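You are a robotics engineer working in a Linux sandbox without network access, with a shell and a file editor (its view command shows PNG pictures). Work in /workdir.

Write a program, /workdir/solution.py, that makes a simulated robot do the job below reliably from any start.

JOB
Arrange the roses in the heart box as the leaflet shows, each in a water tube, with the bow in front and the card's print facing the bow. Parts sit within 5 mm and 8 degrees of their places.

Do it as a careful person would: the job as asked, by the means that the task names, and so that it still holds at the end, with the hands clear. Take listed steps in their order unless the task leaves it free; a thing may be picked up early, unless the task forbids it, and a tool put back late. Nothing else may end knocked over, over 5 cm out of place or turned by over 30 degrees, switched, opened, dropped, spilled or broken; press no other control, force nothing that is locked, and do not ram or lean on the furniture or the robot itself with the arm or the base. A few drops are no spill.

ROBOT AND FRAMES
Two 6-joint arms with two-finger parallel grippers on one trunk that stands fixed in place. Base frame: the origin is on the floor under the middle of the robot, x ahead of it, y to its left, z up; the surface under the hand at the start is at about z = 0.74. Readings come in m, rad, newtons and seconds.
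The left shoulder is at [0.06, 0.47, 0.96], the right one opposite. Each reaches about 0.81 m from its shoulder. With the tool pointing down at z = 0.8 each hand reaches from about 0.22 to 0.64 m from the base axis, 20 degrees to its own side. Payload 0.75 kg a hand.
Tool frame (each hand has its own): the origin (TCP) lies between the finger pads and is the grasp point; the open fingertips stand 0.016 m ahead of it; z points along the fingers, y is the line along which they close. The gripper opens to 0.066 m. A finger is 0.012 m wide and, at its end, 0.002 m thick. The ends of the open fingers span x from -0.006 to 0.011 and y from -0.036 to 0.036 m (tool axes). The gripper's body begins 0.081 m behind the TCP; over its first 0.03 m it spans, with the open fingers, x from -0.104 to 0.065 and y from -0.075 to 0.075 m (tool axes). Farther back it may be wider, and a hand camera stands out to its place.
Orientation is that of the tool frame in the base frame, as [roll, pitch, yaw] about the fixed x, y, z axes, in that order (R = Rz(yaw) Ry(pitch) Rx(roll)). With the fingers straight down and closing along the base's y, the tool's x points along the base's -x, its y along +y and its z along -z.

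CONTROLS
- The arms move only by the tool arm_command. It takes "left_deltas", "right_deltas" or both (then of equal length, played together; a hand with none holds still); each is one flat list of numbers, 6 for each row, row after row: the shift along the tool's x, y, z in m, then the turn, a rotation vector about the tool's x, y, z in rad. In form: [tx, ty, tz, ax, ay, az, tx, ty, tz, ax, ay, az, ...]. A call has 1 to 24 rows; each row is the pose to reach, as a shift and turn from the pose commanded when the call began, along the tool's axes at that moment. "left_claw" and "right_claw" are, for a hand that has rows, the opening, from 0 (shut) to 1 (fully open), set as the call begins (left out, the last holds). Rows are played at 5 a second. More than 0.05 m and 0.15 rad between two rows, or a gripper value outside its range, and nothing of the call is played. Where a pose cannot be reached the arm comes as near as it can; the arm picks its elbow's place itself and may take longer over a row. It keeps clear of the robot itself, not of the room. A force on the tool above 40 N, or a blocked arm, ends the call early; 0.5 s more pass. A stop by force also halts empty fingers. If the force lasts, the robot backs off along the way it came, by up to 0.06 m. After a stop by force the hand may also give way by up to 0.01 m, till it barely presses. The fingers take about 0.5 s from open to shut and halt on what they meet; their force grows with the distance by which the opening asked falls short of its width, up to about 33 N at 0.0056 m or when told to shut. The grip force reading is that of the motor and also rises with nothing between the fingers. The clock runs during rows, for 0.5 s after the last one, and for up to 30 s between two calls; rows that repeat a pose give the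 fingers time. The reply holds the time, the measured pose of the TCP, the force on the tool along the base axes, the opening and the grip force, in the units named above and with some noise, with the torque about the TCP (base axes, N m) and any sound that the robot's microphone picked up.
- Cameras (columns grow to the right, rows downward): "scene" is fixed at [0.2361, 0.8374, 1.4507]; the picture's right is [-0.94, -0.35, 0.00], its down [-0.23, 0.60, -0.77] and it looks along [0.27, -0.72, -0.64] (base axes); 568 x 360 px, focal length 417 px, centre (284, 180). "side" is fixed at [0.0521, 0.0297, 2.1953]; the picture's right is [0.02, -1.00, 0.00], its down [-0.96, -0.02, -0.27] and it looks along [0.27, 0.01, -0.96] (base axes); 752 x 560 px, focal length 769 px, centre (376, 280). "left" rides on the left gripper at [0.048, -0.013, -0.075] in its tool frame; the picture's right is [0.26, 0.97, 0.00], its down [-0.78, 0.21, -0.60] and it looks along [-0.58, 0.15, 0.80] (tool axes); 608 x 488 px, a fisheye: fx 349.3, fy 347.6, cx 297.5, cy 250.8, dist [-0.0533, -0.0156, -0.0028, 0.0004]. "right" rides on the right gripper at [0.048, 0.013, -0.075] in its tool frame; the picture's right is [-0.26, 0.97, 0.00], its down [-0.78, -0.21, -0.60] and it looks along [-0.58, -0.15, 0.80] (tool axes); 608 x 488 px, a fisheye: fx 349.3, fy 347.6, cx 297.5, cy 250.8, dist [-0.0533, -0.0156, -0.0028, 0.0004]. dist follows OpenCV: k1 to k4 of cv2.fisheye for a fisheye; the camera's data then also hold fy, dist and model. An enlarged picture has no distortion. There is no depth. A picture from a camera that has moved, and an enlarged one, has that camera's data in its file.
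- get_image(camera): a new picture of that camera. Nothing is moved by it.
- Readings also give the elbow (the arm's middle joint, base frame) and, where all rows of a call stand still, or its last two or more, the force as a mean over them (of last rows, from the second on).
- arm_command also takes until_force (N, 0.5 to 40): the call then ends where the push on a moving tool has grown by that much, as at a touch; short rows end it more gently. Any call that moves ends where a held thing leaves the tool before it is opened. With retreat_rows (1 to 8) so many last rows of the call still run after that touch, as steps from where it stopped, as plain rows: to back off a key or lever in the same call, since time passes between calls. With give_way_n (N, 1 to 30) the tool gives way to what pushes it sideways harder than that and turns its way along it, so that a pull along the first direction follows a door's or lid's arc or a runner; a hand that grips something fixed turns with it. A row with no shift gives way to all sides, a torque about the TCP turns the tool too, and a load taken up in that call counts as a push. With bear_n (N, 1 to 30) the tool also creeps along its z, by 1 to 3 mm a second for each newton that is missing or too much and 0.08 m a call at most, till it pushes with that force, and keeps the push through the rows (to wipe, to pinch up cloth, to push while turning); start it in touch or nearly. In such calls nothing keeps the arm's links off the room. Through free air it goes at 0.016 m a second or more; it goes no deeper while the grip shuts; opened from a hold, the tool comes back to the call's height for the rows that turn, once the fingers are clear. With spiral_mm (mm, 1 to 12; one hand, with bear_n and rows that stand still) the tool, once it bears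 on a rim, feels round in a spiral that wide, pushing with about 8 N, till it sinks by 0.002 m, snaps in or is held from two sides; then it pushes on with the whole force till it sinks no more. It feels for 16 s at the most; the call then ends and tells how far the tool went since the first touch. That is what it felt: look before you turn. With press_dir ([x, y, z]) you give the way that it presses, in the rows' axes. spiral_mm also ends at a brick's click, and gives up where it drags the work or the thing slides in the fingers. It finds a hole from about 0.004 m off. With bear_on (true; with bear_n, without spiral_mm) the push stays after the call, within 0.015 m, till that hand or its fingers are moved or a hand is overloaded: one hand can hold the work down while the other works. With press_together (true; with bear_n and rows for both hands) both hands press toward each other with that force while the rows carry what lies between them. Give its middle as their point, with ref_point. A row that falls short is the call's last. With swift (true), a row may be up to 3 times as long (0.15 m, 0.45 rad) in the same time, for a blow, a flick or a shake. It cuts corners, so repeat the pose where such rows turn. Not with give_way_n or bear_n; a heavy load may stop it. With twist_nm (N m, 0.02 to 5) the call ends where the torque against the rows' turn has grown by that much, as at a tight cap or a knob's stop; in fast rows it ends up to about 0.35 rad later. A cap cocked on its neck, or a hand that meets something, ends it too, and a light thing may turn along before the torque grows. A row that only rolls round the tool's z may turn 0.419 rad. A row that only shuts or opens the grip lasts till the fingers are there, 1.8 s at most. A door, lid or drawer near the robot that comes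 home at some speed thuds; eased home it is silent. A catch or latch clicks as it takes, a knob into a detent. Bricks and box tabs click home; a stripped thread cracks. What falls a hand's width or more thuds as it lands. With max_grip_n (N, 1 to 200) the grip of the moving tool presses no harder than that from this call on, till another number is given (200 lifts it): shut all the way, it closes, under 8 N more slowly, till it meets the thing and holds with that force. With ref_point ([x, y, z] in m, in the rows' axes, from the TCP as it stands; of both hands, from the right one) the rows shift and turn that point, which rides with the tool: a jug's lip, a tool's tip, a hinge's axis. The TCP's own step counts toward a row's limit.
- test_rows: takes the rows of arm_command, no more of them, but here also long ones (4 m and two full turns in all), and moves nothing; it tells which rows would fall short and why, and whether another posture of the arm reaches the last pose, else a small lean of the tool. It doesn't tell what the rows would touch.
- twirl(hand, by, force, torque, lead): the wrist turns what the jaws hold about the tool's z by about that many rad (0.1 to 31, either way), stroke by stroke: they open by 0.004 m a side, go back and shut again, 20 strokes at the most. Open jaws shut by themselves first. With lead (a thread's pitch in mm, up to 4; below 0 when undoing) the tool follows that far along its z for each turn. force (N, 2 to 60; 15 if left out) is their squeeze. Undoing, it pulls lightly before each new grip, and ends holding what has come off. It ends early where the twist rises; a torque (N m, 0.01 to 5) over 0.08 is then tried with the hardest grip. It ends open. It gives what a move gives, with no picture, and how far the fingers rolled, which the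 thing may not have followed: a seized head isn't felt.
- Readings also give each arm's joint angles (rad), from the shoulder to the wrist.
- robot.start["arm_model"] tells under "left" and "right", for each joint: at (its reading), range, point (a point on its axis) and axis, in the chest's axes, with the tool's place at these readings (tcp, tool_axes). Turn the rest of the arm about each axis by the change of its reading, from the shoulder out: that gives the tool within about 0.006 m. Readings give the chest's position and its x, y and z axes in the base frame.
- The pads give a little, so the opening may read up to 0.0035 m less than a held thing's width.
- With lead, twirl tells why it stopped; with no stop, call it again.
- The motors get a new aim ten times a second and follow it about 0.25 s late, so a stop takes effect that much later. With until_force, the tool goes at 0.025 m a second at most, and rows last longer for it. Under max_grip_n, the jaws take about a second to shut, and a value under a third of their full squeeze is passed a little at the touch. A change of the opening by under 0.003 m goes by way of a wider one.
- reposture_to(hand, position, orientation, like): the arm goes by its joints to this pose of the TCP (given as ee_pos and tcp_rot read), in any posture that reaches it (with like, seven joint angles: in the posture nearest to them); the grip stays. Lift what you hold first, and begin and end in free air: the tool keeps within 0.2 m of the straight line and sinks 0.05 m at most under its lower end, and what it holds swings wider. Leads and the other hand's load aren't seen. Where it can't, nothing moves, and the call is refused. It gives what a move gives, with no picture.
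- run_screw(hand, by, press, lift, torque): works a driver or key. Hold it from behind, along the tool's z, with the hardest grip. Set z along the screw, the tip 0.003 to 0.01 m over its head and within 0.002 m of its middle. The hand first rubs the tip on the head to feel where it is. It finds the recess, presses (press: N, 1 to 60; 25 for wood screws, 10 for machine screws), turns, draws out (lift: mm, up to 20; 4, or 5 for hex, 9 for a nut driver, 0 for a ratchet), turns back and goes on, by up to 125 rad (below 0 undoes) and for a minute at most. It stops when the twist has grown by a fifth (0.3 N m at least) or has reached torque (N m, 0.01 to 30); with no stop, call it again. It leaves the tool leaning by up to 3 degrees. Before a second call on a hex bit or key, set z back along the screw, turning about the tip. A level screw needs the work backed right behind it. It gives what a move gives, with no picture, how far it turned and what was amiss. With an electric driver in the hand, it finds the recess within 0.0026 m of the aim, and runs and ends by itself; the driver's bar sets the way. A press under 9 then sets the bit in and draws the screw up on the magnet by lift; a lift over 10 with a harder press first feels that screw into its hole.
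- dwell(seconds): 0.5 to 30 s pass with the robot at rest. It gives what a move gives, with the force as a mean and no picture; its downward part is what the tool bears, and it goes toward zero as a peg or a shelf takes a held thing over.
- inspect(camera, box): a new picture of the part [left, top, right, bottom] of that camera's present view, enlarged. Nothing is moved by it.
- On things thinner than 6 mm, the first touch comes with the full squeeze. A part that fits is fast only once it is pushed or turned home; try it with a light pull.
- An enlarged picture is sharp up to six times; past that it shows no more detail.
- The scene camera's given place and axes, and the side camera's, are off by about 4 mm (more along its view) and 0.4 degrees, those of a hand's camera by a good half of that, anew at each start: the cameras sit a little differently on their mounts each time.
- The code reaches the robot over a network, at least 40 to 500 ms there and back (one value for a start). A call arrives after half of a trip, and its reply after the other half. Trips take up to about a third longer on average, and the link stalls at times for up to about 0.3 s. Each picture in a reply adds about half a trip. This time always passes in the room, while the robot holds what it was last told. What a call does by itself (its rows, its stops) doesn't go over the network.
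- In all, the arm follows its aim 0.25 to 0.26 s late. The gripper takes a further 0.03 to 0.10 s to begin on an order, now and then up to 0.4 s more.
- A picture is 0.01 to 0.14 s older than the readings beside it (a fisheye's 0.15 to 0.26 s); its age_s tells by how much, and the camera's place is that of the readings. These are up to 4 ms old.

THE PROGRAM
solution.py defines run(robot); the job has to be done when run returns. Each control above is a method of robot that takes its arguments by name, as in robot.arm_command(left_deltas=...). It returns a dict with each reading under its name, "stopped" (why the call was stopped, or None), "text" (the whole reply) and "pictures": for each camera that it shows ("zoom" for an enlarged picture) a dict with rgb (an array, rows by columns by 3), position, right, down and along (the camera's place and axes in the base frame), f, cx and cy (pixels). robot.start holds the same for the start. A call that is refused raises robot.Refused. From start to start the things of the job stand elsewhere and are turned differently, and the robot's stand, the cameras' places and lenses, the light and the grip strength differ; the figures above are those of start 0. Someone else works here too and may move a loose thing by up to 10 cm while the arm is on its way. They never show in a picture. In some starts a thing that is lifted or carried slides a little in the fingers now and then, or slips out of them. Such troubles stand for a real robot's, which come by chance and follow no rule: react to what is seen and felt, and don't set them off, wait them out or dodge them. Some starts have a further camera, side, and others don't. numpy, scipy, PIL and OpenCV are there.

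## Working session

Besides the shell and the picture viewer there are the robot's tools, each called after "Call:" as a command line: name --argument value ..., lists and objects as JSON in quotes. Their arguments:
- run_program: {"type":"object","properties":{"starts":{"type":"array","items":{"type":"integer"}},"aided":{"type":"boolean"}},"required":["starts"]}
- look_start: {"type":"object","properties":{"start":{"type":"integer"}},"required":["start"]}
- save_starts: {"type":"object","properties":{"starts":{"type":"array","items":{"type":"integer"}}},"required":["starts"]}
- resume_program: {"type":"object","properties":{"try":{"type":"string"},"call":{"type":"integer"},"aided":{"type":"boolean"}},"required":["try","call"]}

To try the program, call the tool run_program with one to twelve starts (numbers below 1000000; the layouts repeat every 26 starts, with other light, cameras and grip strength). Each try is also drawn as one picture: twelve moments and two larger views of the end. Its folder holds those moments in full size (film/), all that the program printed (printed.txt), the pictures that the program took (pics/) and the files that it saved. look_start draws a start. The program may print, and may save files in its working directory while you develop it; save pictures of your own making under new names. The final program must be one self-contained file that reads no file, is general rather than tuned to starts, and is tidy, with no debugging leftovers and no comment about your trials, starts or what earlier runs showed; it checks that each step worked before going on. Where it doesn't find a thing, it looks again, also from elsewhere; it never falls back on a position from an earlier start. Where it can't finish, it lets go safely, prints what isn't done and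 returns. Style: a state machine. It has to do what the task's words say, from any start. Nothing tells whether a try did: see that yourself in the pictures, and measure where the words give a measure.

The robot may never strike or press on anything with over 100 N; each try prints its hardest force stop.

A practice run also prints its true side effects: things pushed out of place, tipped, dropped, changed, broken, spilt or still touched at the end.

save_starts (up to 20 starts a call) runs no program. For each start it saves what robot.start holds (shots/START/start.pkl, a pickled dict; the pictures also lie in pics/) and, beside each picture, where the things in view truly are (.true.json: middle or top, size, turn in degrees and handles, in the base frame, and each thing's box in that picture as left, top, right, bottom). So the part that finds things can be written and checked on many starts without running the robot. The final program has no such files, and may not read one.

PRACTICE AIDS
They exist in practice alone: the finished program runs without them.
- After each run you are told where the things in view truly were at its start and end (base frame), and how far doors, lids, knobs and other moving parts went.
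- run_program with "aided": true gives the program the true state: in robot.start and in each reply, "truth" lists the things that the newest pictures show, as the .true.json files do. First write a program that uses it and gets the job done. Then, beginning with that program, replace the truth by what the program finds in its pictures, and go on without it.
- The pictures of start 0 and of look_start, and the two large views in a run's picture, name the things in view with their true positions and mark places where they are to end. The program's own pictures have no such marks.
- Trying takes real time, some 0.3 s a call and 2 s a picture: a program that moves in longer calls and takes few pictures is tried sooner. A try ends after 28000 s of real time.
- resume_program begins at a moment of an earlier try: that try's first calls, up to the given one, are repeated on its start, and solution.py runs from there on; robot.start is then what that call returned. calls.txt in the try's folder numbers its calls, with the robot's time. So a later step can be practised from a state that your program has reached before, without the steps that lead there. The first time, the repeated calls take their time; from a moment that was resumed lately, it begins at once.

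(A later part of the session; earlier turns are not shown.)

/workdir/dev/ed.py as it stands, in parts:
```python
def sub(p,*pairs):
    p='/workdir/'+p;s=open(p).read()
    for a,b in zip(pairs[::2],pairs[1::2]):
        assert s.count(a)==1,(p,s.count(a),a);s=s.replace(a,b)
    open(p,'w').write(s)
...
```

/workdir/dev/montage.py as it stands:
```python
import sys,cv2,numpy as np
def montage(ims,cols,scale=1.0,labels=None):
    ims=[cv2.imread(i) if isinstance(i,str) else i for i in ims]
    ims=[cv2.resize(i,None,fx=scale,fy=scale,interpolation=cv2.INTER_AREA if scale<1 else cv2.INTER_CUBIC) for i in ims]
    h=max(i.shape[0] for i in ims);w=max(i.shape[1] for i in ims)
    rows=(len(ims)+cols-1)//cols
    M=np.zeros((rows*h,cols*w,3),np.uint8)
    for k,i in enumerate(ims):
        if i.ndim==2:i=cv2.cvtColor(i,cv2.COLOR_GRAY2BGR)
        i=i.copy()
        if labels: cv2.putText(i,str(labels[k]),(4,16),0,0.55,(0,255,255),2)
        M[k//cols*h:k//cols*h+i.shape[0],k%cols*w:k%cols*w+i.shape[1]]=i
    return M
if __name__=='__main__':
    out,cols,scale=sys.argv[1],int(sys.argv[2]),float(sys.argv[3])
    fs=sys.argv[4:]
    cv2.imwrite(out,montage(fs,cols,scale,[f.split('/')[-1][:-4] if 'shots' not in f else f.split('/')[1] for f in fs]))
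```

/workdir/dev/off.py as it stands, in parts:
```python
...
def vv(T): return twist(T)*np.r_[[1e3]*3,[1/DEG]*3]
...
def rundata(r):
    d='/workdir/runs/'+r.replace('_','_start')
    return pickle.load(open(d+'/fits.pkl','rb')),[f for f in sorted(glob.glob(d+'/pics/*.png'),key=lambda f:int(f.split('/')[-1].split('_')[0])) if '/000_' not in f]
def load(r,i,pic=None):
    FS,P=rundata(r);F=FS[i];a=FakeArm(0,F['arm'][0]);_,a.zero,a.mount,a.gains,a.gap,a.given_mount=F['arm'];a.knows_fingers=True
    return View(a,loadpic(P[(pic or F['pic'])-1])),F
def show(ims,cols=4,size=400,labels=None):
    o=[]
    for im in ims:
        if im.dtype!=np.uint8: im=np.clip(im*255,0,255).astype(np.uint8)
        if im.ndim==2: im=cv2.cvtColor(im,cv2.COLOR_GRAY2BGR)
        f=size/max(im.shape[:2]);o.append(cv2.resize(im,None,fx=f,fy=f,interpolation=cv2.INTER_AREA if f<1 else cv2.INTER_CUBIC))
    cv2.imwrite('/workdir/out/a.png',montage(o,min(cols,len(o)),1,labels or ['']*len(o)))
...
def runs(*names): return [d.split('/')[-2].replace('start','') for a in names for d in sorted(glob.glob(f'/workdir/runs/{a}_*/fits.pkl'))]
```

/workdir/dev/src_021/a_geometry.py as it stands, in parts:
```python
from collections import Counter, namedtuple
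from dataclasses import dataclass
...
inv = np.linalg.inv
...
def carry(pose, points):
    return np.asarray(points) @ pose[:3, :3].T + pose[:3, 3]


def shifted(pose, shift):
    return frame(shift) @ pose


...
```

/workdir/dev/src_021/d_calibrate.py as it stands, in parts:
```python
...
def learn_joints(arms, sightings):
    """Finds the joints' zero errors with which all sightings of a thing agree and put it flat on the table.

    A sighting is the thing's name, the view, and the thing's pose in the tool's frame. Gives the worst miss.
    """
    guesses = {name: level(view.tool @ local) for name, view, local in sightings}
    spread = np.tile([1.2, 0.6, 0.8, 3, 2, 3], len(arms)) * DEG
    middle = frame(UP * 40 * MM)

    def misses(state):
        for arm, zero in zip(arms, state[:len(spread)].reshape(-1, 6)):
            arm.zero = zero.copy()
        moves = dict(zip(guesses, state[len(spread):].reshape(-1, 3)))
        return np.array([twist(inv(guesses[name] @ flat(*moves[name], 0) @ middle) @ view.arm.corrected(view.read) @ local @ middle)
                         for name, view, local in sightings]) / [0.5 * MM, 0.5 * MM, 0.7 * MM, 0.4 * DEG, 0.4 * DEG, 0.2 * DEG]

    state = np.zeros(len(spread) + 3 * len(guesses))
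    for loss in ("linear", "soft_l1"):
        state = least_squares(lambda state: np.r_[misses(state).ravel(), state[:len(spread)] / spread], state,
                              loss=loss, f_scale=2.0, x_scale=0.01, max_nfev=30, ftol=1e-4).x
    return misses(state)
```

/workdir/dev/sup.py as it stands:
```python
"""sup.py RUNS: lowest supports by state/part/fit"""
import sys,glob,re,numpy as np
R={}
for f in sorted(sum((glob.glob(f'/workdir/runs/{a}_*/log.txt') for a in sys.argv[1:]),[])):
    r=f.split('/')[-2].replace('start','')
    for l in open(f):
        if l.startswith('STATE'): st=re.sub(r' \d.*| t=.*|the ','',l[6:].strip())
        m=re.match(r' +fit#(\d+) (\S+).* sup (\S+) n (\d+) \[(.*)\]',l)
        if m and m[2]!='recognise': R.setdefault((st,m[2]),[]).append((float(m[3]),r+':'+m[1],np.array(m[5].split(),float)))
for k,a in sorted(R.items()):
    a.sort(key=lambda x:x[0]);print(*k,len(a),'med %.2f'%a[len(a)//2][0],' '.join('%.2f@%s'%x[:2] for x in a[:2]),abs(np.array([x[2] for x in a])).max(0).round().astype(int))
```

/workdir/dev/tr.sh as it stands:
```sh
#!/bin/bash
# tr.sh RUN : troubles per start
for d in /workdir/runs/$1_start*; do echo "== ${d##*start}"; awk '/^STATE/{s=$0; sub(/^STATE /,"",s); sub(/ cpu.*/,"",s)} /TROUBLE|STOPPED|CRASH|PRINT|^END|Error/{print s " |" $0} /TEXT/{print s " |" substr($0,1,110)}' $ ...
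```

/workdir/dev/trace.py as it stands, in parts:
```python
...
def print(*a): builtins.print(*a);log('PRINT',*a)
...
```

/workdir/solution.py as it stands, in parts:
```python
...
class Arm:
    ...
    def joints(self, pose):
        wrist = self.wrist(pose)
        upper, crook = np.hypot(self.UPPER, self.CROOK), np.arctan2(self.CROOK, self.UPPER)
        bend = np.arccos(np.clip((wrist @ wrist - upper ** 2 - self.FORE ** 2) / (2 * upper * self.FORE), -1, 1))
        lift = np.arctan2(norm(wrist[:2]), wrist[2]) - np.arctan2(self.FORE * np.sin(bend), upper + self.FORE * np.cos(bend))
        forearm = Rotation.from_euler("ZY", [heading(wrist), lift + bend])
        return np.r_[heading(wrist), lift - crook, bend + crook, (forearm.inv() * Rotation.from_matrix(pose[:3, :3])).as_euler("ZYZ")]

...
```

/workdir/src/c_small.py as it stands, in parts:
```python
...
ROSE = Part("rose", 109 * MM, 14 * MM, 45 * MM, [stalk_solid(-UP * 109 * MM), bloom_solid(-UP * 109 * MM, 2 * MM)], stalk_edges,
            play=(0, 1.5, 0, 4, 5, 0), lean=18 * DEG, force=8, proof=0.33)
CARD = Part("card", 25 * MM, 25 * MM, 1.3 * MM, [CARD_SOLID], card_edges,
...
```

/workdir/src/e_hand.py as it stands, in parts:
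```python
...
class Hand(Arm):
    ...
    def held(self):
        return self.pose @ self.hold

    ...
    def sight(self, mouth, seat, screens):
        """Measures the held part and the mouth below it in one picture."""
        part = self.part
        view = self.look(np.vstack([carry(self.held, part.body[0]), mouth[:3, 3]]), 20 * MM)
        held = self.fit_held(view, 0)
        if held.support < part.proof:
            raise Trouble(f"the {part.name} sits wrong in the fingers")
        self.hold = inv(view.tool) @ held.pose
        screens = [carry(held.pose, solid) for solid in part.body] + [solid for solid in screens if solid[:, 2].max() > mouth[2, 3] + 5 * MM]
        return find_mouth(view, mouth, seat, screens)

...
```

View /workdir/out/a.png

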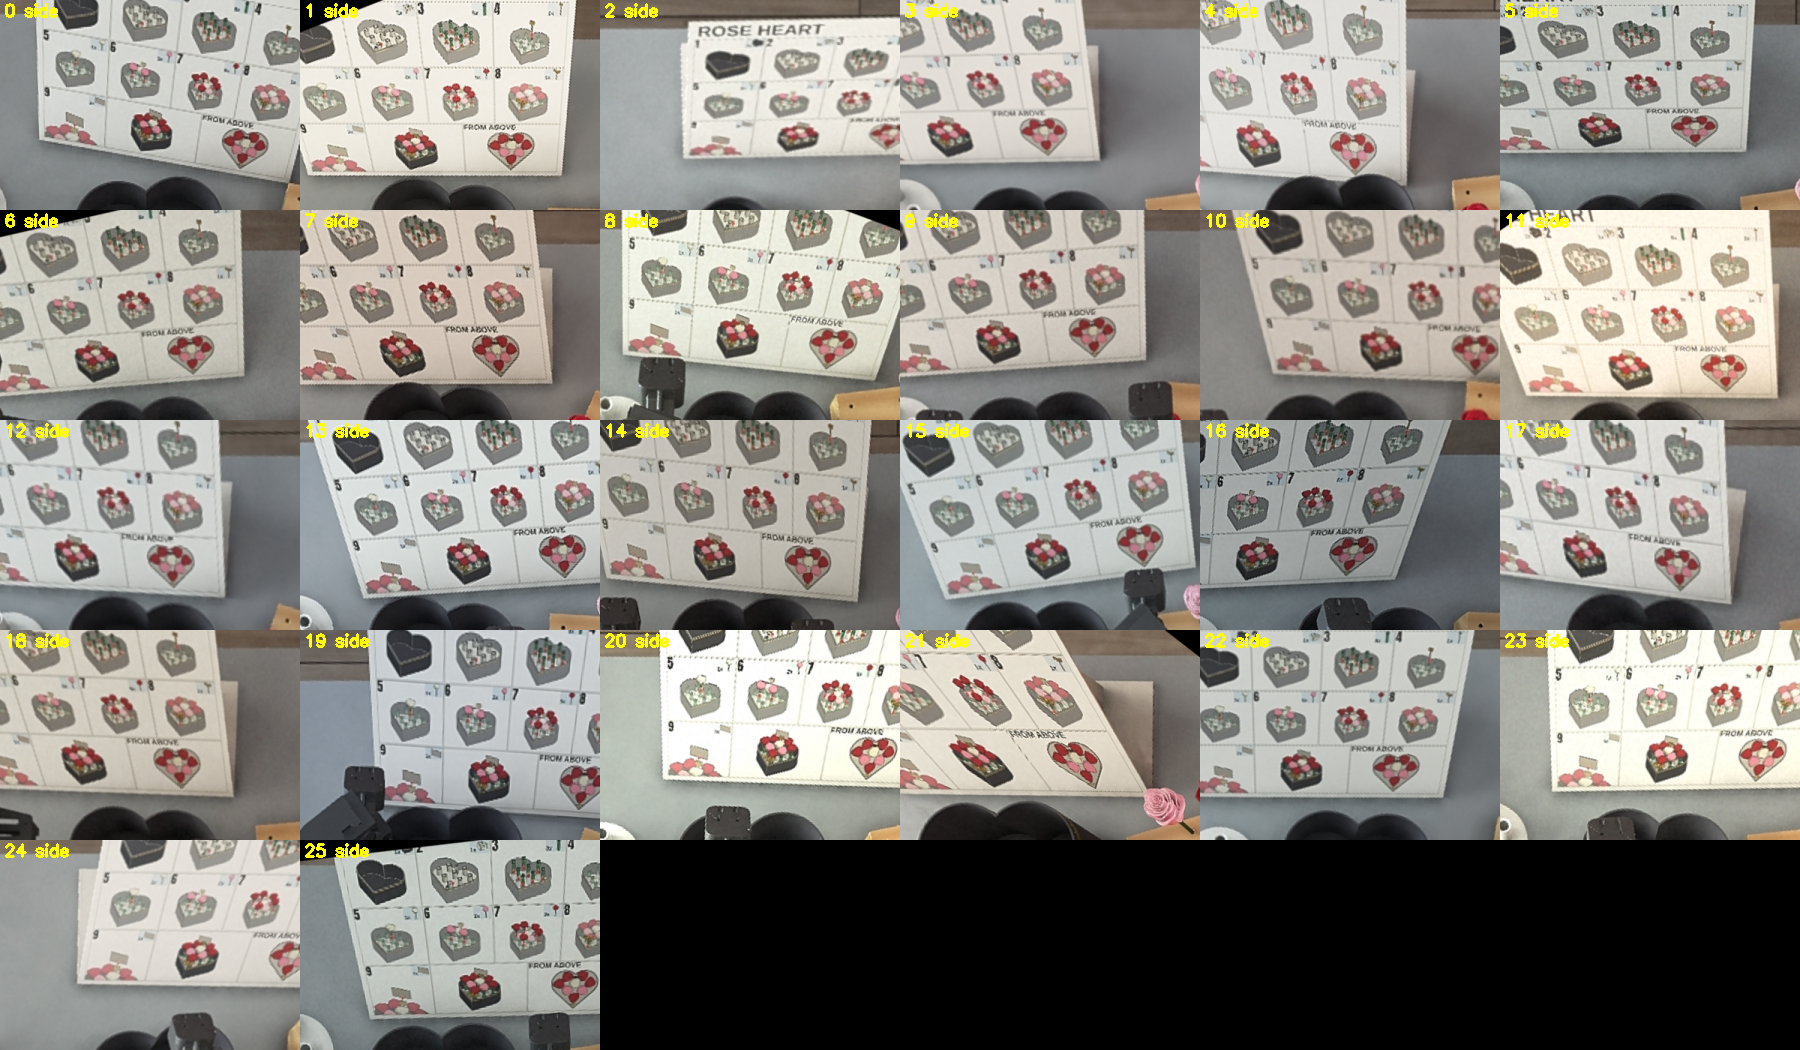

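```bash
cd /workdir && cat > /tmp/e.py <<'E'
exec(open('/workdir/dev/ed.py').read())
sub('src/a_geometry.py','''from collections import Counter''','''"""Arranges roses in a heart box, in the leaflet's order: insert, tubes, card holder, roses, bow, card.

The hands' cameras find every thing by fitting its shape to the edges in their pictures; seeing the same things
from several sides also calibrates the joints. The left hand seats all parts, after it has slid the box into its reach
along with the insert. The right hand passes it the roses by way of the emptied tube rack.
"""

from collections import Counter''')
sub('src/d_calibrate.py','Gives the worst miss.','Gives the misses.')
sub('src/e_hand.py','if held.support < part.proof:','if held.support < 0.88 * part.proof:')
sub('src/c_small.py','force=8, proof=0.33','force=8, proof=0.38')
E
python3 /tmp/e.py && dev/mk.sh dev/trace.py && wc -l solution.py && rm -rf runs/00[1-5]_* runs/01[0-8]_*/pics
```

```text
1922 solution.py
```

Call:
run_program --starts '[209,11,250,251,252,253,254,255,256,257]'

```text
start 209: the program ran to its end; ended at 958 s after 591 calls; force stops 0; side effects: none; picture: runs/027_start209/film.png
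truly, at the start (base frame, m): heart box middle [0.581, 0.094, 0.783], turned -96.0 degrees; tube insert middle [0.537, 0.408, 0.765], turned 1.0 degrees; capped water tube middle [0.332, 0.154, 0.785], turned -93.0 degrees; short red rose middle [0.558, -0.17, 0.81], turned -91.0 degrees; capped water tube middle [0.33, 0.106, 0.785], turned -93.0 degrees; short pink rose middle [0.479, -0.089, 0.81], turned -44.0 degrees; capped water tube middle [0.327, 0.058, 0.785], turned -93.0 degrees; short pink rose middle [0.637, -0.172, 0.81], turned 3.0 degrees; capped water tube middle [0.325, 0.01, 0.785], turned -93.0 degrees; short white rose middle [0.477, -0.248, 0.81], turned 50.0 degrees; capped water tube middle [0.38, 0.151, 0.785], turned -93.0 degrees; short red rose middle [0.557, -0.25, 0.81], turned 97.0 degrees; capped water tube middle [0.378, 0.103, 0.785], turned -93.0 degrees; short red rose middle [0.479, -0.168, 0.81], turned 144.0 degrees; capped water tube middle [0.375, 0.055, 0.785], turned -93.0 degrees; short red rose middle [0.636, -0.253, 0.81], turned -169.0 degrees
truly, at the end (base frame, m): heart box middle [0.54, 0.37, 0.783], turned -91.0 degrees; tube insert middle [0.54, 0.369, 0.769], turned -91.0 degrees; capped water tube middle [0.616, 0.329, 0.784], turned -91.0 degrees; short red rose middle [0.576, 0.29, 0.815], turned -60.0 degrees; capped water tube middle [0.616, 0.407, 0.784], turned -46.0 degrees; short pink rose middle [0.538, 0.33, 0.815], turned -25.0 degrees; capped water tube middle [0.577, 0.29, 0.784], turned -46.0 degrees; short pink rose middle [0.539, 0.408, 0.815], turned 4.0 degrees; capped water tube middle [0.578, 0.446, 0.784], turned -46.0 degrees; short white rose middle [0.577, 0.368, 0.815], turned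 78.0 degrees; capped water tube middle [0.578, 0.368, 0.784], turned 1.0 degrees; short red rose middle [0.617, 0.408, 0.815], turned 179.0 degrees; capped water tube middle [0.538, 0.33, 0.784], turned -91.0 degrees; short red rose middle [0.616, 0.329, 0.815], turned 121.0 degrees; capped water tube middle [0.539, 0.408, 0.784], turned -42.0 degrees; short red rose middle [0.499, 0.369, 0.815], turned -134.0 degrees

start 11: the program ran to its end; ended at 1043 s after 644 calls; force stops 0; side effects: none; picture: runs/027_start11/film.png
truly, at the start (base frame, m): heart box middle [0.608, 0.071, 0.783], turned -89.0 degrees; tube insert middle [0.576, 0.368, 0.765], turned 85.0 degrees; capped water tube middle [0.361, 0.1, 0.785], turned -91.0 degrees; short red rose middle [0.6, -0.239, 0.81], turned -81.0 degrees; capped water tube middle [0.36, 0.052, 0.785], turned -91.0 degrees; short pink rose middle [0.508, -0.174, 0.81], turned -34.0 degrees; capped water tube middle [0.359, 0.004, 0.785], turned -91.0 degrees; short pink rose middle [0.678, -0.227, 0.81], turned 13.0 degrees; capped water tube middle [0.358, -0.044, 0.785], turned -91.0 degrees; short white rose middle [0.534, -0.33, 0.81], turned 60.0 degrees; capped water tube middle [0.409, 0.099, 0.785], turned -91.0 degrees; short red rose middle [0.613, -0.318, 0.81], turned 107.0 degrees; capped water tube middle [0.408, 0.051, 0.785], turned -91.0 degrees; short red rose middle [0.522, -0.251, 0.81], turned 154.0 degrees; capped water tube middle [0.407, 0.003, 0.785], turned -91.0 degrees; short red rose middle [0.692, -0.306, 0.81], turned -159.0 degrees
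truly, at the end (base frame, m): heart box middle [0.514, 0.35, 0.783], turned -90.0 degrees; tube insert middle [0.515, 0.35, 0.769], turned -90.0 degrees; capped water tube middle [0.59, 0.311, 0.784], turned -45.0 degrees; short red rose middle [0.552, 0.272, 0.815], turned -162.0 degrees; capped water tube middle [0.591, 0.389, 0.784], turned -45.0 degrees; short pink rose middle [0.512, 0.311, 0.815], turned -134.0 degrees; capped water tube middle [0.552, 0.272, 0.784], turned -45.0 degrees; short pink rose middle [0.513, 0.389, 0.815], turned -39.0 degrees; capped water tube middle [0.552, 0.428, 0.784], turned -46.0 degrees; short white rose middle [0.552, 0.349, 0.815], turned 44.0 degrees; capped water tube middle [0.552, 0.349, 0.784], turned -135.0 degrees; short red rose middle [0.591, 0.389, 0.815], turned 132.0 degrees; capped water tube middle [0.513, 0.311, 0.784], turned -46.0 degrees; short red rose middle [0.59, 0.311, 0.815], turned 25.0 degrees; capped water tube middle [0.513, 0.389, 0.784], turned -46.0 degrees; short red rose middle [0.474, 0.35, 0.815], turned -176.0 degrees

start 250: the program ran to its end; ended at 982 s after 613 calls; force stops 0; side effects: none; picture: runs/027_start250/film.png
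truly, at the start (base frame, m): heart box middle [0.467, -0.052, 0.783], turned -97.0 degrees; tube insert middle [0.492, 0.271, 0.765], turned -90.0 degrees; capped water tube middle [0.237, 0.058, 0.785], turned -95.0 degrees; short red rose middle [0.473, -0.322, 0.81], turned -92.0 degrees; capped water tube middle [0.233, 0.01, 0.785], turned -95.0 degrees; short pink rose middle [0.395, -0.241, 0.81], turned -45.0 degrees; capped water tube middle [0.228, -0.038, 0.785], turned -95.0 degrees; short pink rose middle [0.552, -0.326, 0.81], turned 2.0 degrees; capped water tube middle [0.224, -0.086, 0.785], turned -95.0 degrees; short white rose middle [0.391, -0.4, 0.81], turned 49.0 degrees; capped water tube middle [0.285, 0.053, 0.785], turned -95.0 degrees; short red rose middle [0.471, -0.402, 0.81], turned 96.0 degrees; capped water tube middle [0.28, 0.005, 0.785], turned -95.0 degrees; short red rose middle [0.394, -0.32, 0.81], turned 143.0 degrees; capped water tube middle [0.276, -0.042, 0.785], turned -95.0 degrees; short red rose middle [0.551, -0.406, 0.81], turned -170.0 degrees
truly, at the end (base frame, m): heart box middle [0.42, 0.142, 0.783], turned -90.0 degrees; tube insert middle [0.42, 0.141, 0.769], turned -90.0 degrees; capped water tube middle [0.496, 0.103, 0.784], turned -45.0 degrees; short red rose middle [0.457, 0.064, 0.815], turned -79.0 degrees; capped water tube middle [0.496, 0.181, 0.784], turned -40.0 degrees; short pink rose middle [0.418, 0.103, 0.815], turned -64.0 degrees; capped water tube middle [0.457, 0.064, 0.784], turned -36.0 degrees; short pink rose middle [0.418, 0.181, 0.815], turned 14.0 degrees; capped water tube middle [0.456, 0.22, 0.784], turned 0.0 degrees; short white rose middle [0.457, 0.142, 0.815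], turned 54.0 degrees; capped water tube middle [0.457, 0.141, 0.784], turned -91.0 degrees; short red rose middle [0.495, 0.18, 0.815], turned 135.0 degrees; capped water tube middle [0.418, 0.102, 0.784], turned -33.0 degrees; short red rose middle [0.496, 0.102, 0.815], turned 96.0 degrees; capped water tube middle [0.418, 0.18, 0.784], turned -35.0 degrees; short red rose middle [0.379, 0.141, 0.815], turned -180.0 degrees

start 251: the program ran to its end; ended at 1013 s after 634 calls; force stops 0; side effects: none; picture: runs/027_start251/film.png
truly, at the start (base frame, m): heart box middle [0.602, 0.136, 0.783], turned -95.0 degrees; tube insert middle [0.493, 0.484, 0.765], turned 167.0 degrees; capped water tube middle [0.388, 0.141, 0.785], turned -90.0 degrees; short red rose middle [0.608, -0.199, 0.81], turned -80.0 degrees; capped water tube middle [0.389, 0.093, 0.785], turned -90.0 degrees; short pink rose middle [0.515, -0.136, 0.81], turned -33.0 degrees; capped water tube middle [0.389, 0.045, 0.785], turned -90.0 degrees; short pink rose middle [0.686, -0.186, 0.81], turned 14.0 degrees; capped water tube middle [0.389, -0.003, 0.785], turned -90.0 degrees; short white rose middle [0.545, -0.292, 0.81], turned 61.0 degrees; capped water tube middle [0.436, 0.141, 0.785], turned -90.0 degrees; short red rose middle [0.623, -0.278, 0.81], turned 108.0 degrees; capped water tube middle [0.437, 0.093, 0.785], turned -90.0 degrees; short red rose middle [0.53, -0.213, 0.81], turned 155.0 degrees; capped water tube middle [0.437, 0.045, 0.785], turned -90.0 degrees; short red rose middle [0.702, -0.265, 0.81], turned -158.0 degrees
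truly, at the end (base frame, m): heart box middle [0.528, 0.412, 0.783], turned -91.0 degrees; tube insert middle [0.528, 0.411, 0.769], turned -91.0 degrees; capped water tube middle [0.603, 0.371, 0.784], turned -91.0 degrees; short red rose middle [0.563, 0.333, 0.815], turned -104.0 degrees; capped water tube middle [0.604, 0.449, 0.784], turned -46.0 degrees; short pink rose middle [0.525, 0.372, 0.815], turned -67.0 degrees; capped water tube middle [0.564, 0.333, 0.784], turned -46.0 degrees; short pink rose middle [0.526, 0.45, 0.815], turned -8.0 degrees; capped water tube middle [0.565, 0.488, 0.784], turned -45.0 degrees; short white rose middle [0.564, 0.41, 0.815], turned 17.0 degrees; capped water tube middle [0.565, 0.411, 0.784], turned -91.0 degrees; short red rose middle [0.604, 0.449, 0.815], turned 111.0 degrees; capped water tube middle [0.526, 0.372, 0.784], turned -40.0 degrees; short red rose middle [0.604, 0.371, 0.815], turned 87.0 degrees; capped water tube middle [0.526, 0.45, 0.784], turned -51.0 degrees; short red rose middle [0.487, 0.411, 0.815], turned 156.0 degrees

start 252: the program ran to its end; ended at 905 s after 578 calls; force stops 0; side effects: none; picture: runs/027_start252/film.png
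truly, at the start (base frame, m): heart box middle [0.494, 0.144, 0.783], turned -94.0 degrees; tube insert middle [0.466, 0.409, 0.765], turned -91.0 degrees; capped water tube middle [0.28, 0.194, 0.785], turned -87.0 degrees; short red rose middle [0.5, -0.14, 0.81], turned -85.0 degrees; capped water tube middle [0.283, 0.146, 0.785], turned -87.0 degrees; short pink rose middle [0.413, -0.069, 0.81], turned -38.0 degrees; capped water tube middle [0.285, 0.098, 0.785], turned -87.0 degrees; short pink rose middle [0.579, -0.134, 0.81], turned 9.0 degrees; capped water tube middle [0.288, 0.05, 0.785], turned -87.0 degrees; short white rose middle [0.428, -0.227, 0.81], turned 56.0 degrees; capped water tube middle [0.328, 0.197, 0.785], turned -87.0 degrees; short red rose middle [0.508, -0.22, 0.81], turned 103.0 degrees; capped water tube middle [0.331, 0.149, 0.785], turned -87.0 degrees; short red rose middle [0.421, -0.147, 0.81], turned 150.0 degrees; capped water tube middle [0.333, 0.101, 0.785], turned -87.0 degrees; short red rose middle [0.587, -0.215, 0.81], turned -163.0 degrees
truly, at the end (base frame, m): heart box middle [0.495, 0.258, 0.783], turned -90.0 degrees; tube insert middle [0.496, 0.259, 0.769], turned -90.0 degrees; capped water tube middle [0.572, 0.22, 0.784], turned -90.0 degrees; short red rose middle [0.533, 0.181, 0.815], turned -61.0 degrees; capped water tube middle [0.572, 0.298, 0.784], turned 1.0 degrees; short pink rose middle [0.493, 0.22, 0.815], turned -73.0 degrees; capped water tube middle [0.533, 0.181, 0.784], turned -42.0 degrees; short pink rose middle [0.494, 0.298, 0.815], turned 36.0 degrees; capped water tube middle [0.533, 0.337, 0.784], turned -44.0 degrees; short white rose middle [0.533, 0.258, 0.815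], turned 80.0 degrees; capped water tube middle [0.533, 0.259, 0.784], turned -90.0 degrees; short red rose middle [0.571, 0.298, 0.815], turned 149.0 degrees; capped water tube middle [0.494, 0.22, 0.784], turned -14.0 degrees; short red rose middle [0.571, 0.22, 0.815], turned 89.0 degrees; capped water tube middle [0.494, 0.298, 0.784], turned -49.0 degrees; short red rose middle [0.455, 0.259, 0.815], turned -160.0 degrees

start 253: the program ran to its end; ended at 1053 s after 630 calls; force stops 0; side effects: none; picture: runs/027_start253/film.png
truly, at the start (base frame, m): heart box middle [0.489, -0.011, 0.783], turned -90.0 degrees; tube insert middle [0.444, 0.264, 0.765], turned -67.0 degrees; capped water tube middle [0.213, 0.051, 0.785], turned -83.0 degrees; short red rose middle [0.455, -0.291, 0.81], turned -110.0 degrees; capped water tube middle [0.219, 0.003, 0.785], turned -83.0 degrees; short pink rose middle [0.407, -0.19, 0.81], turned -63.0 degrees; capped water tube middle [0.224, -0.045, 0.785], turned -83.0 degrees; short pink rose middle [0.53, -0.319, 0.81], turned -16.0 degrees; capped water tube middle [0.23, -0.092, 0.785], turned -83.0 degrees; short white rose middle [0.354, -0.339, 0.81], turned 31.0 degrees; capped water tube middle [0.261, 0.056, 0.785], turned -83.0 degrees; short red rose middle [0.429, -0.367, 0.81], turned 78.0 degrees; capped water tube middle [0.267, 0.008, 0.785], turned -83.0 degrees; short red rose middle [0.381, -0.264, 0.81], turned 125.0 degrees; capped water tube middle [0.272, -0.039, 0.785], turned -83.0 degrees; short red rose middle [0.503, -0.395, 0.81], turned 172.0 degrees
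truly, at the end (base frame, m): heart box middle [0.4, 0.131, 0.783], turned -90.0 degrees; tube insert middle [0.4, 0.132, 0.769], turned -90.0 degrees; capped water tube middle [0.476, 0.094, 0.784], turned -90.0 degrees; short red rose middle [0.437, 0.055, 0.815], turned -120.0 degrees; capped water tube middle [0.476, 0.172, 0.784], turned 1.0 degrees; short pink rose middle [0.398, 0.093, 0.815], turned -90.0 degrees; capped water tube middle [0.437, 0.055, 0.784], turned 0.0 degrees; short pink rose middle [0.397, 0.172, 0.815], turned -22.0 degrees; capped water tube middle [0.437, 0.21, 0.784], turned -4.0 degrees; short white rose middle [0.437, 0.133, 0.815], turned 22.0 degrees; capped water tube middle [0.437, 0.132, 0.784], turned -108.0 degrees; short red rose middle [0.476, 0.171, 0.815], turned 119.0 degrees; capped water tube middle [0.398, 0.094, 0.784], turned -8.0 degrees; short red rose middle [0.476, 0.093, 0.815], turned 76.0 degrees; capped water tube middle [0.398, 0.171, 0.784], turned -13.0 degrees; short red rose middle [0.359, 0.132, 0.815], turned 177.0 degrees

start 254: the program ran to its end; ended at 1022 s after 611 calls; force stops 0; side effects: none; picture: runs/027_start254/film.png
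truly, at the start (base frame, m): heart box middle [0.5, 0.019, 0.783], turned -89.0 degrees; tube insert middle [0.523, 0.303, 0.765], turned 173.0 degrees; capped water tube middle [0.287, 0.044, 0.785], turned -87.0 degrees; short red rose middle [0.519, -0.294, 0.81], turned -78.0 degrees; capped water tube middle [0.289, -0.004, 0.785], turned -87.0 degrees; short pink rose middle [0.424, -0.233, 0.81], turned -31.0 degrees; capped water tube middle [0.291, -0.052, 0.785], turned -87.0 degrees; short pink rose middle [0.596, -0.278, 0.81], turned 16.0 degrees; capped water tube middle [0.294, -0.1, 0.785], turned -87.0 degrees; short white rose middle [0.458, -0.388, 0.81], turned 63.0 degrees; capped water tube middle [0.335, 0.046, 0.785], turned -87.0 degrees; short red rose middle [0.536, -0.372, 0.81], turned 110.0 degrees; capped water tube middle [0.337, -0.002, 0.785], turned -87.0 degrees; short red rose middle [0.441, -0.31, 0.81], turned 157.0 degrees; capped water tube middle [0.339, -0.05, 0.785], turned -87.0 degrees; short red rose middle [0.614, -0.357, 0.81], turned -156.0 degrees
truly, at the end (base frame, m): heart box middle [0.473, 0.22, 0.783], turned -91.0 degrees; tube insert middle [0.473, 0.22, 0.769], turned -91.0 degrees; capped water tube middle [0.549, 0.18, 0.784], turned -45.0 degrees; short red rose middle [0.509, 0.142, 0.815], turned -97.0 degrees; capped water tube middle [0.549, 0.259, 0.784], turned -7.0 degrees; short pink rose middle [0.47, 0.181, 0.815], turned -77.0 degrees; capped water tube middle [0.509, 0.142, 0.784], turned 0.0 degrees; short pink rose middle [0.471, 0.259, 0.815], turned -14.0 degrees; capped water tube middle [0.511, 0.297, 0.784], turned 0.0 degrees; short white rose middle [0.51, 0.22, 0.815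], turned 41.0 degrees; capped water tube middle [0.51, 0.22, 0.784], turned -84.0 degrees; short red rose middle [0.549, 0.259, 0.815], turned 130.0 degrees; capped water tube middle [0.471, 0.181, 0.784], turned -45.0 degrees; short red rose middle [0.549, 0.181, 0.815], turned 79.0 degrees; capped water tube middle [0.471, 0.259, 0.784], turned -44.0 degrees; short red rose middle [0.432, 0.22, 0.815], turned 178.0 degrees

start 255: the program ran to its end; ended at 1147 s after 606 calls; force stops 0; side effects: none; picture: runs/027_start255/film.png
truly, at the start (base frame, m): heart box middle [0.505, 0.062, 0.783], turned -88.0 degrees; tube insert middle [0.508, 0.382, 0.765], turned 3.0 degrees; capped water tube middle [0.293, 0.152, 0.785], turned -90.0 degrees; short red rose middle [0.513, -0.226, 0.81], turned -73.0 degrees; capped water tube middle [0.293, 0.104, 0.785], turned -90.0 degrees; short pink rose middle [0.413, -0.174, 0.81], turned -26.0 degrees; capped water tube middle [0.292, 0.056, 0.785], turned -90.0 degrees; short pink rose middle [0.589, -0.204, 0.81], turned 21.0 degrees; capped water tube middle [0.292, 0.008, 0.785], turned -90.0 degrees; short white rose middle [0.46, -0.326, 0.81], turned 68.0 degrees; capped water tube middle [0.341, 0.152, 0.785], turned -90.0 degrees; short red rose middle [0.537, -0.303, 0.81], turned 115.0 degrees; capped water tube middle [0.341, 0.104, 0.785], turned -90.0 degrees; short red rose middle [0.437, -0.249, 0.81], turned 162.0 degrees; capped water tube middle [0.34, 0.056, 0.785], turned -90.0 degrees; short red rose middle [0.613, -0.281, 0.81], turned -151.0 degrees
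truly, at the end (base frame, m): heart box middle [0.487, 0.261, 0.783], turned -90.0 degrees; tube insert middle [0.488, 0.259, 0.769], turned -90.0 degrees; capped water tube middle [0.564, 0.221, 0.784], turned -45.0 degrees; short red rose middle [0.525, 0.182, 0.815], turned -86.0 degrees; capped water tube middle [0.563, 0.298, 0.784], turned -42.0 degrees; short pink rose middle [0.486, 0.22, 0.815], turned -48.0 degrees; capped water tube middle [0.525, 0.181, 0.784], turned -43.0 degrees; short pink rose middle [0.485, 0.298, 0.815], turned 10.0 degrees; capped water tube middle [0.524, 0.337, 0.784], turned -44.0 degrees; short white rose middle [0.524, 0.258, 0.815], turned 66.0 degrees; capped water tube middle [0.524, 0.259, 0.784], turned -90.0 degrees; short red rose middle [0.564, 0.299, 0.815], turned 161.0 degrees; capped water tube middle [0.486, 0.22, 0.784], turned -45.0 degrees; short red rose middle [0.564, 0.221, 0.815], turned 162.0 degrees; capped water tube middle [0.485, 0.298, 0.784], turned -38.0 degrees; short red rose middle [0.446, 0.259, 0.815], turned -157.0 degrees

start 256: the program ran to its end; ended at 1091 s after 610 calls; force stops 0; side effects: none; picture: runs/027_start256/film.png
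truly, at the start (base frame, m): heart box middle [0.547, 0.141, 0.783], turned -93.0 degrees; tube insert middle [0.559, 0.407, 0.765], turned 168.0 degrees; capped water tube middle [0.332, 0.201, 0.785], turned -88.0 degrees; short red rose middle [0.558, -0.184, 0.81], turned -100.0 degrees; capped water tube middle [0.334, 0.153, 0.785], turned -88.0 degrees; short pink rose middle [0.493, -0.093, 0.81], turned -53.0 degrees; capped water tube middle [0.336, 0.105, 0.785], turned -88.0 degrees; short pink rose middle [0.636, -0.199, 0.81], turned -6.0 degrees; capped water tube middle [0.338, 0.057, 0.785], turned -88.0 degrees; short white rose middle [0.466, -0.249, 0.81], turned 41.0 degrees; capped water tube middle [0.38, 0.203, 0.785], turned -88.0 degrees; short red rose middle [0.545, -0.263, 0.81], turned 88.0 degrees; capped water tube middle [0.382, 0.155, 0.785], turned -88.0 degrees; short red rose middle [0.48, -0.171, 0.81], turned 135.0 degrees; capped water tube middle [0.384, 0.107, 0.785], turned -88.0 degrees; short red rose middle [0.623, -0.278, 0.81], turned -178.0 degrees
truly, at the end (base frame, m): heart box middle [0.531, 0.4, 0.783], turned -91.0 degrees; tube insert middle [0.532, 0.398, 0.769], turned -90.0 degrees; capped water tube middle [0.608, 0.359, 0.784], turned -75.0 degrees; short red rose middle [0.569, 0.32, 0.815], turned -163.0 degrees; capped water tube middle [0.608, 0.437, 0.784], turned -45.0 degrees; short pink rose middle [0.53, 0.359, 0.815], turned -126.0 degrees; capped water tube middle [0.569, 0.32, 0.784], turned -42.0 degrees; short pink rose middle [0.53, 0.438, 0.815], turned -67.0 degrees; capped water tube middle [0.569, 0.476, 0.784], turned -38.0 degrees; short white rose middle [0.569, 0.399,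 0.815], turned 105.0 degrees; capped water tube middle [0.569, 0.399, 0.784], turned -45.0 degrees; short red rose middle [0.607, 0.438, 0.815], turned 84.0 degrees; capped water tube middle [0.531, 0.359, 0.784], turned -44.0 degrees; short red rose middle [0.608, 0.36, 0.815], turned 146.0 degrees; capped water tube middle [0.531, 0.437, 0.784], turned -45.0 degrees; short red rose middle [0.491, 0.398, 0.815], turned 131.0 degrees

start 257: the program ran to its end; ended at 998 s after 576 calls; force stops 0; side effects: none; picture: runs/027_start257/film.png
truly, at the start (base frame, m): heart box middle [0.5, 0.049, 0.783], turned -95.0 degrees; tube insert middle [0.621, 0.371, 0.765], turned 107.0 degrees; capped water tube middle [0.288, 0.098, 0.785], turned -90.0 degrees; short red rose middle [0.498, -0.216, 0.81], turned -84.0 degrees; capped water tube middle [0.288, 0.05, 0.785], turned -90.0 degrees; short pink rose middle [0.41, -0.146, 0.81], turned -37.0 degrees; capped water tube middle [0.288, 0.002, 0.785], turned -90.0 degrees; short pink rose middle [0.577, -0.209, 0.81], turned 10.0 degrees; capped water tube middle [0.289, -0.046, 0.785], turned -90.0 degrees; short white rose middle [0.427, -0.304, 0.81], turned 57.0 degrees; capped water tube middle [0.336, 0.098, 0.785], turned -90.0 degrees; short red rose middle [0.507, -0.296, 0.81], turned 104.0 degrees; capped water tube middle [0.336, 0.05, 0.785], turned -90.0 degrees; short red rose middle [0.419, -0.224, 0.81], turned 151.0 degrees; capped water tube middle [0.336, 0.002, 0.785], turned -90.0 degrees; short red rose middle [0.586, -0.289, 0.81], turned -162.0 degrees
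truly, at the end (base frame, m): heart box middle [0.469, 0.165, 0.783], turned -90.0 degrees; tube insert middle [0.468, 0.164, 0.769], turned -90.0 degrees; capped water tube middle [0.544, 0.124, 0.784], turned -47.0 degrees; short red rose middle [0.505, 0.086, 0.815], turned -42.0 degrees; capped water tube middle [0.544, 0.203, 0.784], turned -35.0 degrees; short pink rose middle [0.466, 0.125, 0.815], turned -71.0 degrees; capped water tube middle [0.505, 0.086, 0.784], turned -29.0 degrees; short pink rose middle [0.466, 0.202, 0.815], turned 60.0 degrees; capped water tube middle [0.505, 0.241, 0.784], turned -23.0 degrees; short white rose middle [0.505, 0.163, 0.815], turned 48.0 degrees; capped water tube middle [0.505, 0.164, 0.784], turned -19.0 degrees; short red rose middle [0.544, 0.203, 0.815], turned 147.0 degrees; capped water tube middle [0.466, 0.125, 0.784], turned -35.0 degrees; short red rose middle [0.545, 0.124, 0.815], turned 144.0 degrees; capped water tube middle [0.466, 0.202, 0.784], turned -45.0 degrees; short red rose middle [0.427, 0.163, 0.815], turned -164.0 degrees
```

```bash
cd /workdir && dev/tr.sh 027 && cat > dev/ends.py <<'E'
exec(open('/workdir/dev/off.py').read())
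ims=[];L=[]
for r in runs(*sys.argv[1:]):
    FS,P=rundata(r);C=[i for i,F in enumerate(FS) if F['who']=='card_in_clip'];o=[]
    for i in C[1::2]:
        v,F=load(r,i);H=FS[i-1];e,m=carry(inv(H['pose']),[v.eye,F['pose'][:3,3]])[:,1]
        o.append((vv(inv(H['pose'])@shifted(F['pose'],(v.eye-F['pose'][:3,3])*m/(m-e))).round(1).tolist(),'%.2f %.2f'%(H['support'],F['support'])))
    print(r,o)
    ims.append(cv2.imread(P[-1])[0:290,130:480]);L.append(r)
show(ims,5,330,L)
E
python3 dev/ends.py 027; python3 dev/sup.py 027 | awk '{print}' | cut -c1-110
```

```text
== 11
lend_stand the card t=933 call 581 | STOPPED call 587 stopped in row 13 (right hand): the held thing left the tool; the commanded pose is now the measured one
lend_stand the card t=933 call 581 | TEXT 947.2 stopped in row 13 (right hand): the held thing left the tool; the commanded pose is now the measu
lend_stand the card t=933 call 581 | TROUBLE the card block left the fingers
review t=1037 call 641 |END t=1043
== 209
review t=952 call 588 |END t=958
== 250
review t=950 call 600 |END t=982
== 251
review t=1005 call 631 |END t=1013
== 252
review t=898 call 575 |END t=905
== 253
review t=1045 call 627 |END t=1053
== 254
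review t=1016 call 608 |END t=1022
== 255
review t=1137 call 603 |END t=1146
== 256
review t=1085 call 607 |END t=1091
== 257
review t=990 call 573 |END t=997
027_11 [([-16.9, 0.0, -4.9, -1.1, 0.8, -1.9], '0.80 0.28'), ([22.2, -0.0, 1.2, -5.2, 2.5, 0.2], '0.89 0.89'), ([1.3, 0.0, 0.9, -2.5, -1.5, -0.6], '0.87 0.91')]
027_209 [([-1.4, 0.0, -0.1, -1.5, -0.5, -0.1], '0.86 0.87')]
027_250 [([-1.4, -0.0, 1.2, -4.1, 0.4, 0.4], '0.85 0.86')]
027_251 [([5.8, 0.0, -1.1, 0.8, -0.4, -0.9], '0.88 0.83'), ([0.3, 0.0, -0.8, 0.3, -0.6, -0.3], '0.89 0.83')]
027_252 [([-0.5, -0.0, 1.1, -4.1, 0.5, 0.3], '0.82 0.73')]
027_253 [([3.2, 0.0, 0.3, -0.9, 0.1, -0.0], '0.88 0.86'), ([1.9, 0.0, -1.1, 0.9, 0.1, -0.4], '0.93 0.84')]
027_254 [([-0.2, 0.0, 0.8, -2.8, 0.6, 0.1], '0.83 0.88')]
027_255 [([-2.1, 0.0, 0.6, -2.2, -0.8, -0.2], '0.87 0.78')]
027_256 [([7.8, 0.0, -0.1, -0.8, 0.0, -1.1], '0.89 0.85'), ([0.5, 0.0, -1.1, 1.8, 0.0, -0.3], '0.94 0.88')]
027_257 [([-1.5, 0.0, 0.4, -2.0, -0.3, 0.5], '0.91 0.84')]
check_insert insert check_insert 10 med 0.99 0.96@027_11:73 0.96@027_254:88 [6 6 1 0 1 1]
check_part bow misfit 10 med 0.94 0.89@027_250:257 0.89@027_253:249 [3 2 2 1 0 1]
check_part card card_in_clip 28 med 0.87 0.73@027_252:264 0.78@027_255:259 [22  6  6  5  2  1]
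check_part card examine 4 med 1.00 0.93@027_11:260 0.95@027_253:259 [4 5 0 1 0 0]
check_part card holder misfit 10 med 0.89 0.79@027_251:133 0.83@027_253:130 [2 2 4 1 1 2]
check_part rose bloom 80 med 0.99 0.88@027_256:147 0.89@027_250:180 [0 0 0 0 0 0]
check_part tube misfit 81 med 0.82 0.64@027_251:106 0.66@027_251:96 [ 0  1 24  1  0  0]
find_card card examine 11 med 0.84 0.72@027_11:249 0.73@027_252:258 [ 7 12  0  1  1  4]
lay_insert insert lay_insert 10 med 0.98 0.89@027_253:79 0.90@027_11:70 [1 1 2 1 0 1]
pass_rose rose find_mouth 78 med 1.00 0.78@027_253:150 0.83@027_253:234 [6 4 0 0 0 0]
pass_rose rose fit_held 156 med 0.99 0.67@027_256:180 0.68@027_252:210 [0 4 0 3 1 0]
pass_rose rose show 3 med 0.97 0.94@027_251:236 0.97@027_11:153 [8 0 6 2 3 0]
recover card card_in_clip 2 med 0.80 0.28@027_11:245 0.80@027_11:244 [15  5  5  1  1  2]
recover card find_box 1 med 0.53 0.53@027_11:243 [1 2 1 0 0 0]
set_part bow find_mouth 10 med 0.80 0.72@027_253:247 0.73@027_254:251 [1 1 0 0 0 0]
set_part bow fit_held 20 med 0.82 0.57@027_250:256 0.60@027_11:238 [0 1 0 2 2 0]
set_part card find_mouth 13 med 0.92 0.70@027_251:264 0.71@027_251:266 [6 5 0 0 0 0]
set_part card fit_held 23 med 1.00 0.81@027_11:253 0.86@027_11:251 [ 2  1  4  2 28  2]
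set_part card holder find_mouth 10 med 0.89 0.84@027_251:131 0.84@027_254:133 [2 4 0 0 0 0]
set_part card holder fit_held 20 med 0.86 0.77@027_251:132 0.83@027_253:129 [0 1 5 1 1 2]
set_part rose find_mouth 81 med 0.98 0.57@027_251:187 0.79@027_250:192 [5 4 0 0 0 0]
set_part rose fit_held 81 med 0.91 0.57@027_252:216 0.67@027_11:215 [0 2 0 1 1 0]
set_part rose stalk_enters 80 med 1.00 0.53@027_252:190 0.53@027_255:200 [3 3 0 0 0 0]
set_part tube find_mouth 80 med 1.00 0.68@027_256:119 0.70@027_256:104 [5 2 0 0 0 0]
set_part tube fit_held 160 med 0.79 0.59@027_252:127 0.62@027_253:122 [1 1 4 3 5 0]
survey insert learn_camera 20 med 1.00 0.99@027_11:0 0.99@027_251:0 [4 3 8 0 0 0]
take_card card examine 10 med 1.00 0.65@027_11:250 0.75@027_251:262 [7 4 0 2 0 1]
take_insert insert lift_insert 10 med 0.96 0.90@027_255:80 0.91@027_209:80 [3 2 2 0 0 0]
take_over_rose rose find_leaning 80 med 0.92 0.64@027_11:213 0.66@027_11:129 [1 0 2 0 5 0]
take_over_rose rose find_mouth 160 med 0.98 0.74@027_252:227 0.75@027_251:225 [4 6 0 0 0 0]
take_pick bow examine 10 med 0.94 0.85@027_252:250 0.88@027_253:245 [2 4 0 1 1 1]
take_pick card holder examine 10 med 0.95 0.84@027_254:131 0.87@027_253:126 [3 2 0 1 1 3]
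take_rose rose bloom 80 med 0.99 0.82@027_252:166 0.85@027_251:150 [0 0 0 0 0 0]
take_rose rose find_standing 80 med 0.93 0.00@027_11:138 0.00@027_209:149 [4 6 0 0 0 0]
take_tube tube examine 80 med 0.96 0.79@027_253:84 0.80@027_251:117 [2 2 0 1 1 0]
```

View /workdir/out/a.png

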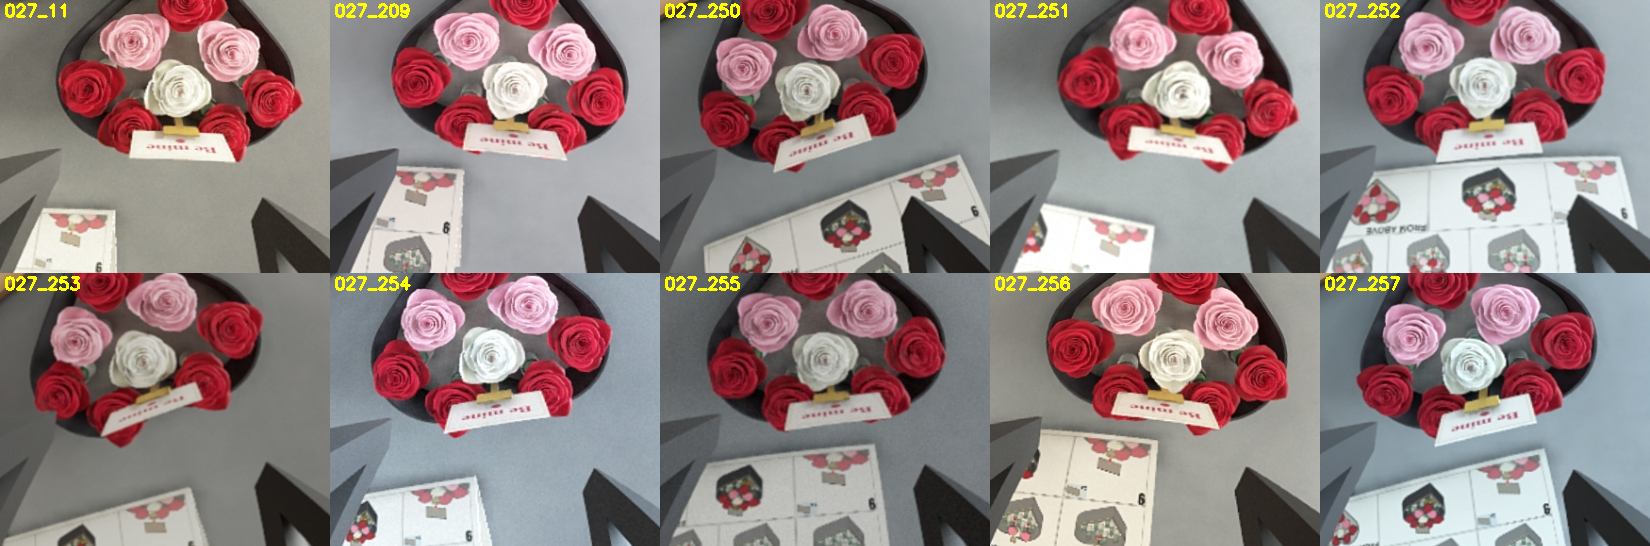

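```bash
cd /workdir && sed -n '/STATE find_card/,$p' runs/027_start11/log.txt | cut -c1-150; cat runs/027_*/printed.txt
```

```text
STATE find_card the card t=923 call 575 cpu 39 MB 272
    fit#240 recognise card block sup 0.50 n 78 [-1.3  0.3 -0.   0.   0.  -1.8]
    fit#241 recognise card block sup 0.77 n 141 [-0.4  0.4  0.3  0.   0.   0.2]
    fit#242 examine sup 0.93 n 103 [ 0.2 -0.4  0.   0.9  1.1  1.1]
STATE take_card the card t=933 call 581 cpu 39 MB 272
STATE lend_stand the card t=933 call 581 cpu 39 MB 272
    settle [ 0.2  0.1 -1.  -0.1  0.   0.2]
    grip 39.3
    move right carry_stand [ 0.3  0.7  0.5  0.  -0.1  0. ] gap 39.3
  STOPPED call 587 stopped in row 13 (right hand): the held thing left the tool; the commanded pose is now the measured one
  TEXT 947.2 stopped in row 13 (right hand): the held thing left the tool; the commanded pose is now the measured one
  TROUBLE the card block left the fingers
STATE recover the card t=947 call 587 cpu 39 MB 272
    move right recover [ 0.4 -1.1 20.7  1.9 -1.4 -0.2] gap 12.0
    fit#243 find_box  sup 0.53 n 53 [-1.4 -1.6 -1.   0.   0.  -0.3]
    fit#244 card_in_clip sup 0.80 n 192 [ 5.1 -4.2  4.7  0.   0.3 -0.5]
    fit#245 card_in_clip sup 0.28 n 410 [-15.2  -5.3   1.7  -1.1   0.8  -1.9]
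STATE find_card the card t=968 call 599 cpu 41 MB 272
    fit#246 recognise card block sup 0.73 n 108 [ 1.8 -0.2  1.7  0.   0.  -3.4]
    fit#247 recognise card block sup 0.79 n 115 [ 2.7  0.7 -3.1  0.   0.  -5.2]
    fit#248 recognise card block sup 0.52 n 116 [ 1.  -2.5 -0.1  0.   0.  -1. ]
    fit#249 examine sup 0.72 n 103 [ 6.7 -1.6  0.  -0.1  0.4  0.6]
STATE take_card the card t=981 call 607 cpu 41 MB 272
    move left approach [-3.3 -1.9 -2.5 -0.1 -0.1 -0.3] gap 39.8
    fit#250 examine sup 0.65 n 102 [-0.9 -3.2  0.   1.3  0.   0.6]
    settle [-0.7  0.2 -0.7 -0.2  0.1 -0.2]
    grip 0.0
    move left take_card [ 1.  -0.3  0.9  0.1 -0.   0.2] gap 0.0
STATE set_part the card t=996 call 613 cpu 42 MB 272
    change 0.001 pic 180
    fit#251 fit_held sup 0.86 n 130 [ 1.6 -0.7 -0.3  1.5  7.9  0.6]
    fit#252 find_mouth sup 0.92 n 168 [5.6 0.1 0.  0.  0.  0. ]
    fit#253 fit_held sup 0.81 n 136 [ 0.1 -0.5 -0.8 -2.  28.   2.4]
    fit#254 find_mouth sup 0.98 n 168 [-1.9 -1.4  0.   0.   0.   0. ]
    fit#255 fit_held sup 0.90 n 134 [ 0.  -0.2 -0.2 -1.8 -5.   0.5]
    fit#256 find_mouth sup 0.97 n 168 [3.1 0.9 0.  0.  0.  0. ]
    settle [-0.2  0.3  1.1  0.  -0.2  0.1]
    move left enter [ 1.5  0.3  5.3 -0.9 -0.2  0.4] gap 0.0
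    fit#257 fit_held sup 1.00 n 17 [ 0.2 -0.2  0.  -1.3 -1.  -0.1]
    move left seat [ 1.9 -0.1  9.2 -1.1 -0.6  0.3] gap 0.0
STATE check_part the card t=1014 call 628 cpu 44 MB 272
    fit#258 card_in_clip sup 0.89 n 192 [-5.7 -2.7  4.1 -0.  -0.1 -0.2]
    fit#259 card_in_clip sup 0.89 n 420 [21.7  6.4 -6.2 -5.2  2.5  0.2]
    fit#260 examine sup 0.93 n 98 [-1.4  5.1  0.   0.7  0.5  0.3]
    settle [-0.6  0.1 -1.4  0.1 -0.1 -0.3]
    grip 0.0
    move left centred [-0.7  0.8 -3.5  0.1  0.3  0.1] gap 0.0
    settle [ 0.4  0.3  0.6 -0.1  0.1 -0.1]
    fit#261 card_in_clip sup 0.87 n 192 [-6.2 -0.4  3.4  0.  -0.1  0.4]
    fit#262 card_in_clip sup 0.91 n 420 [ 0.   4.9 -4.8 -2.5 -1.5 -0.6]
STATE review  t=1037 call 641 cpu 45 MB 272
END t=1043
```

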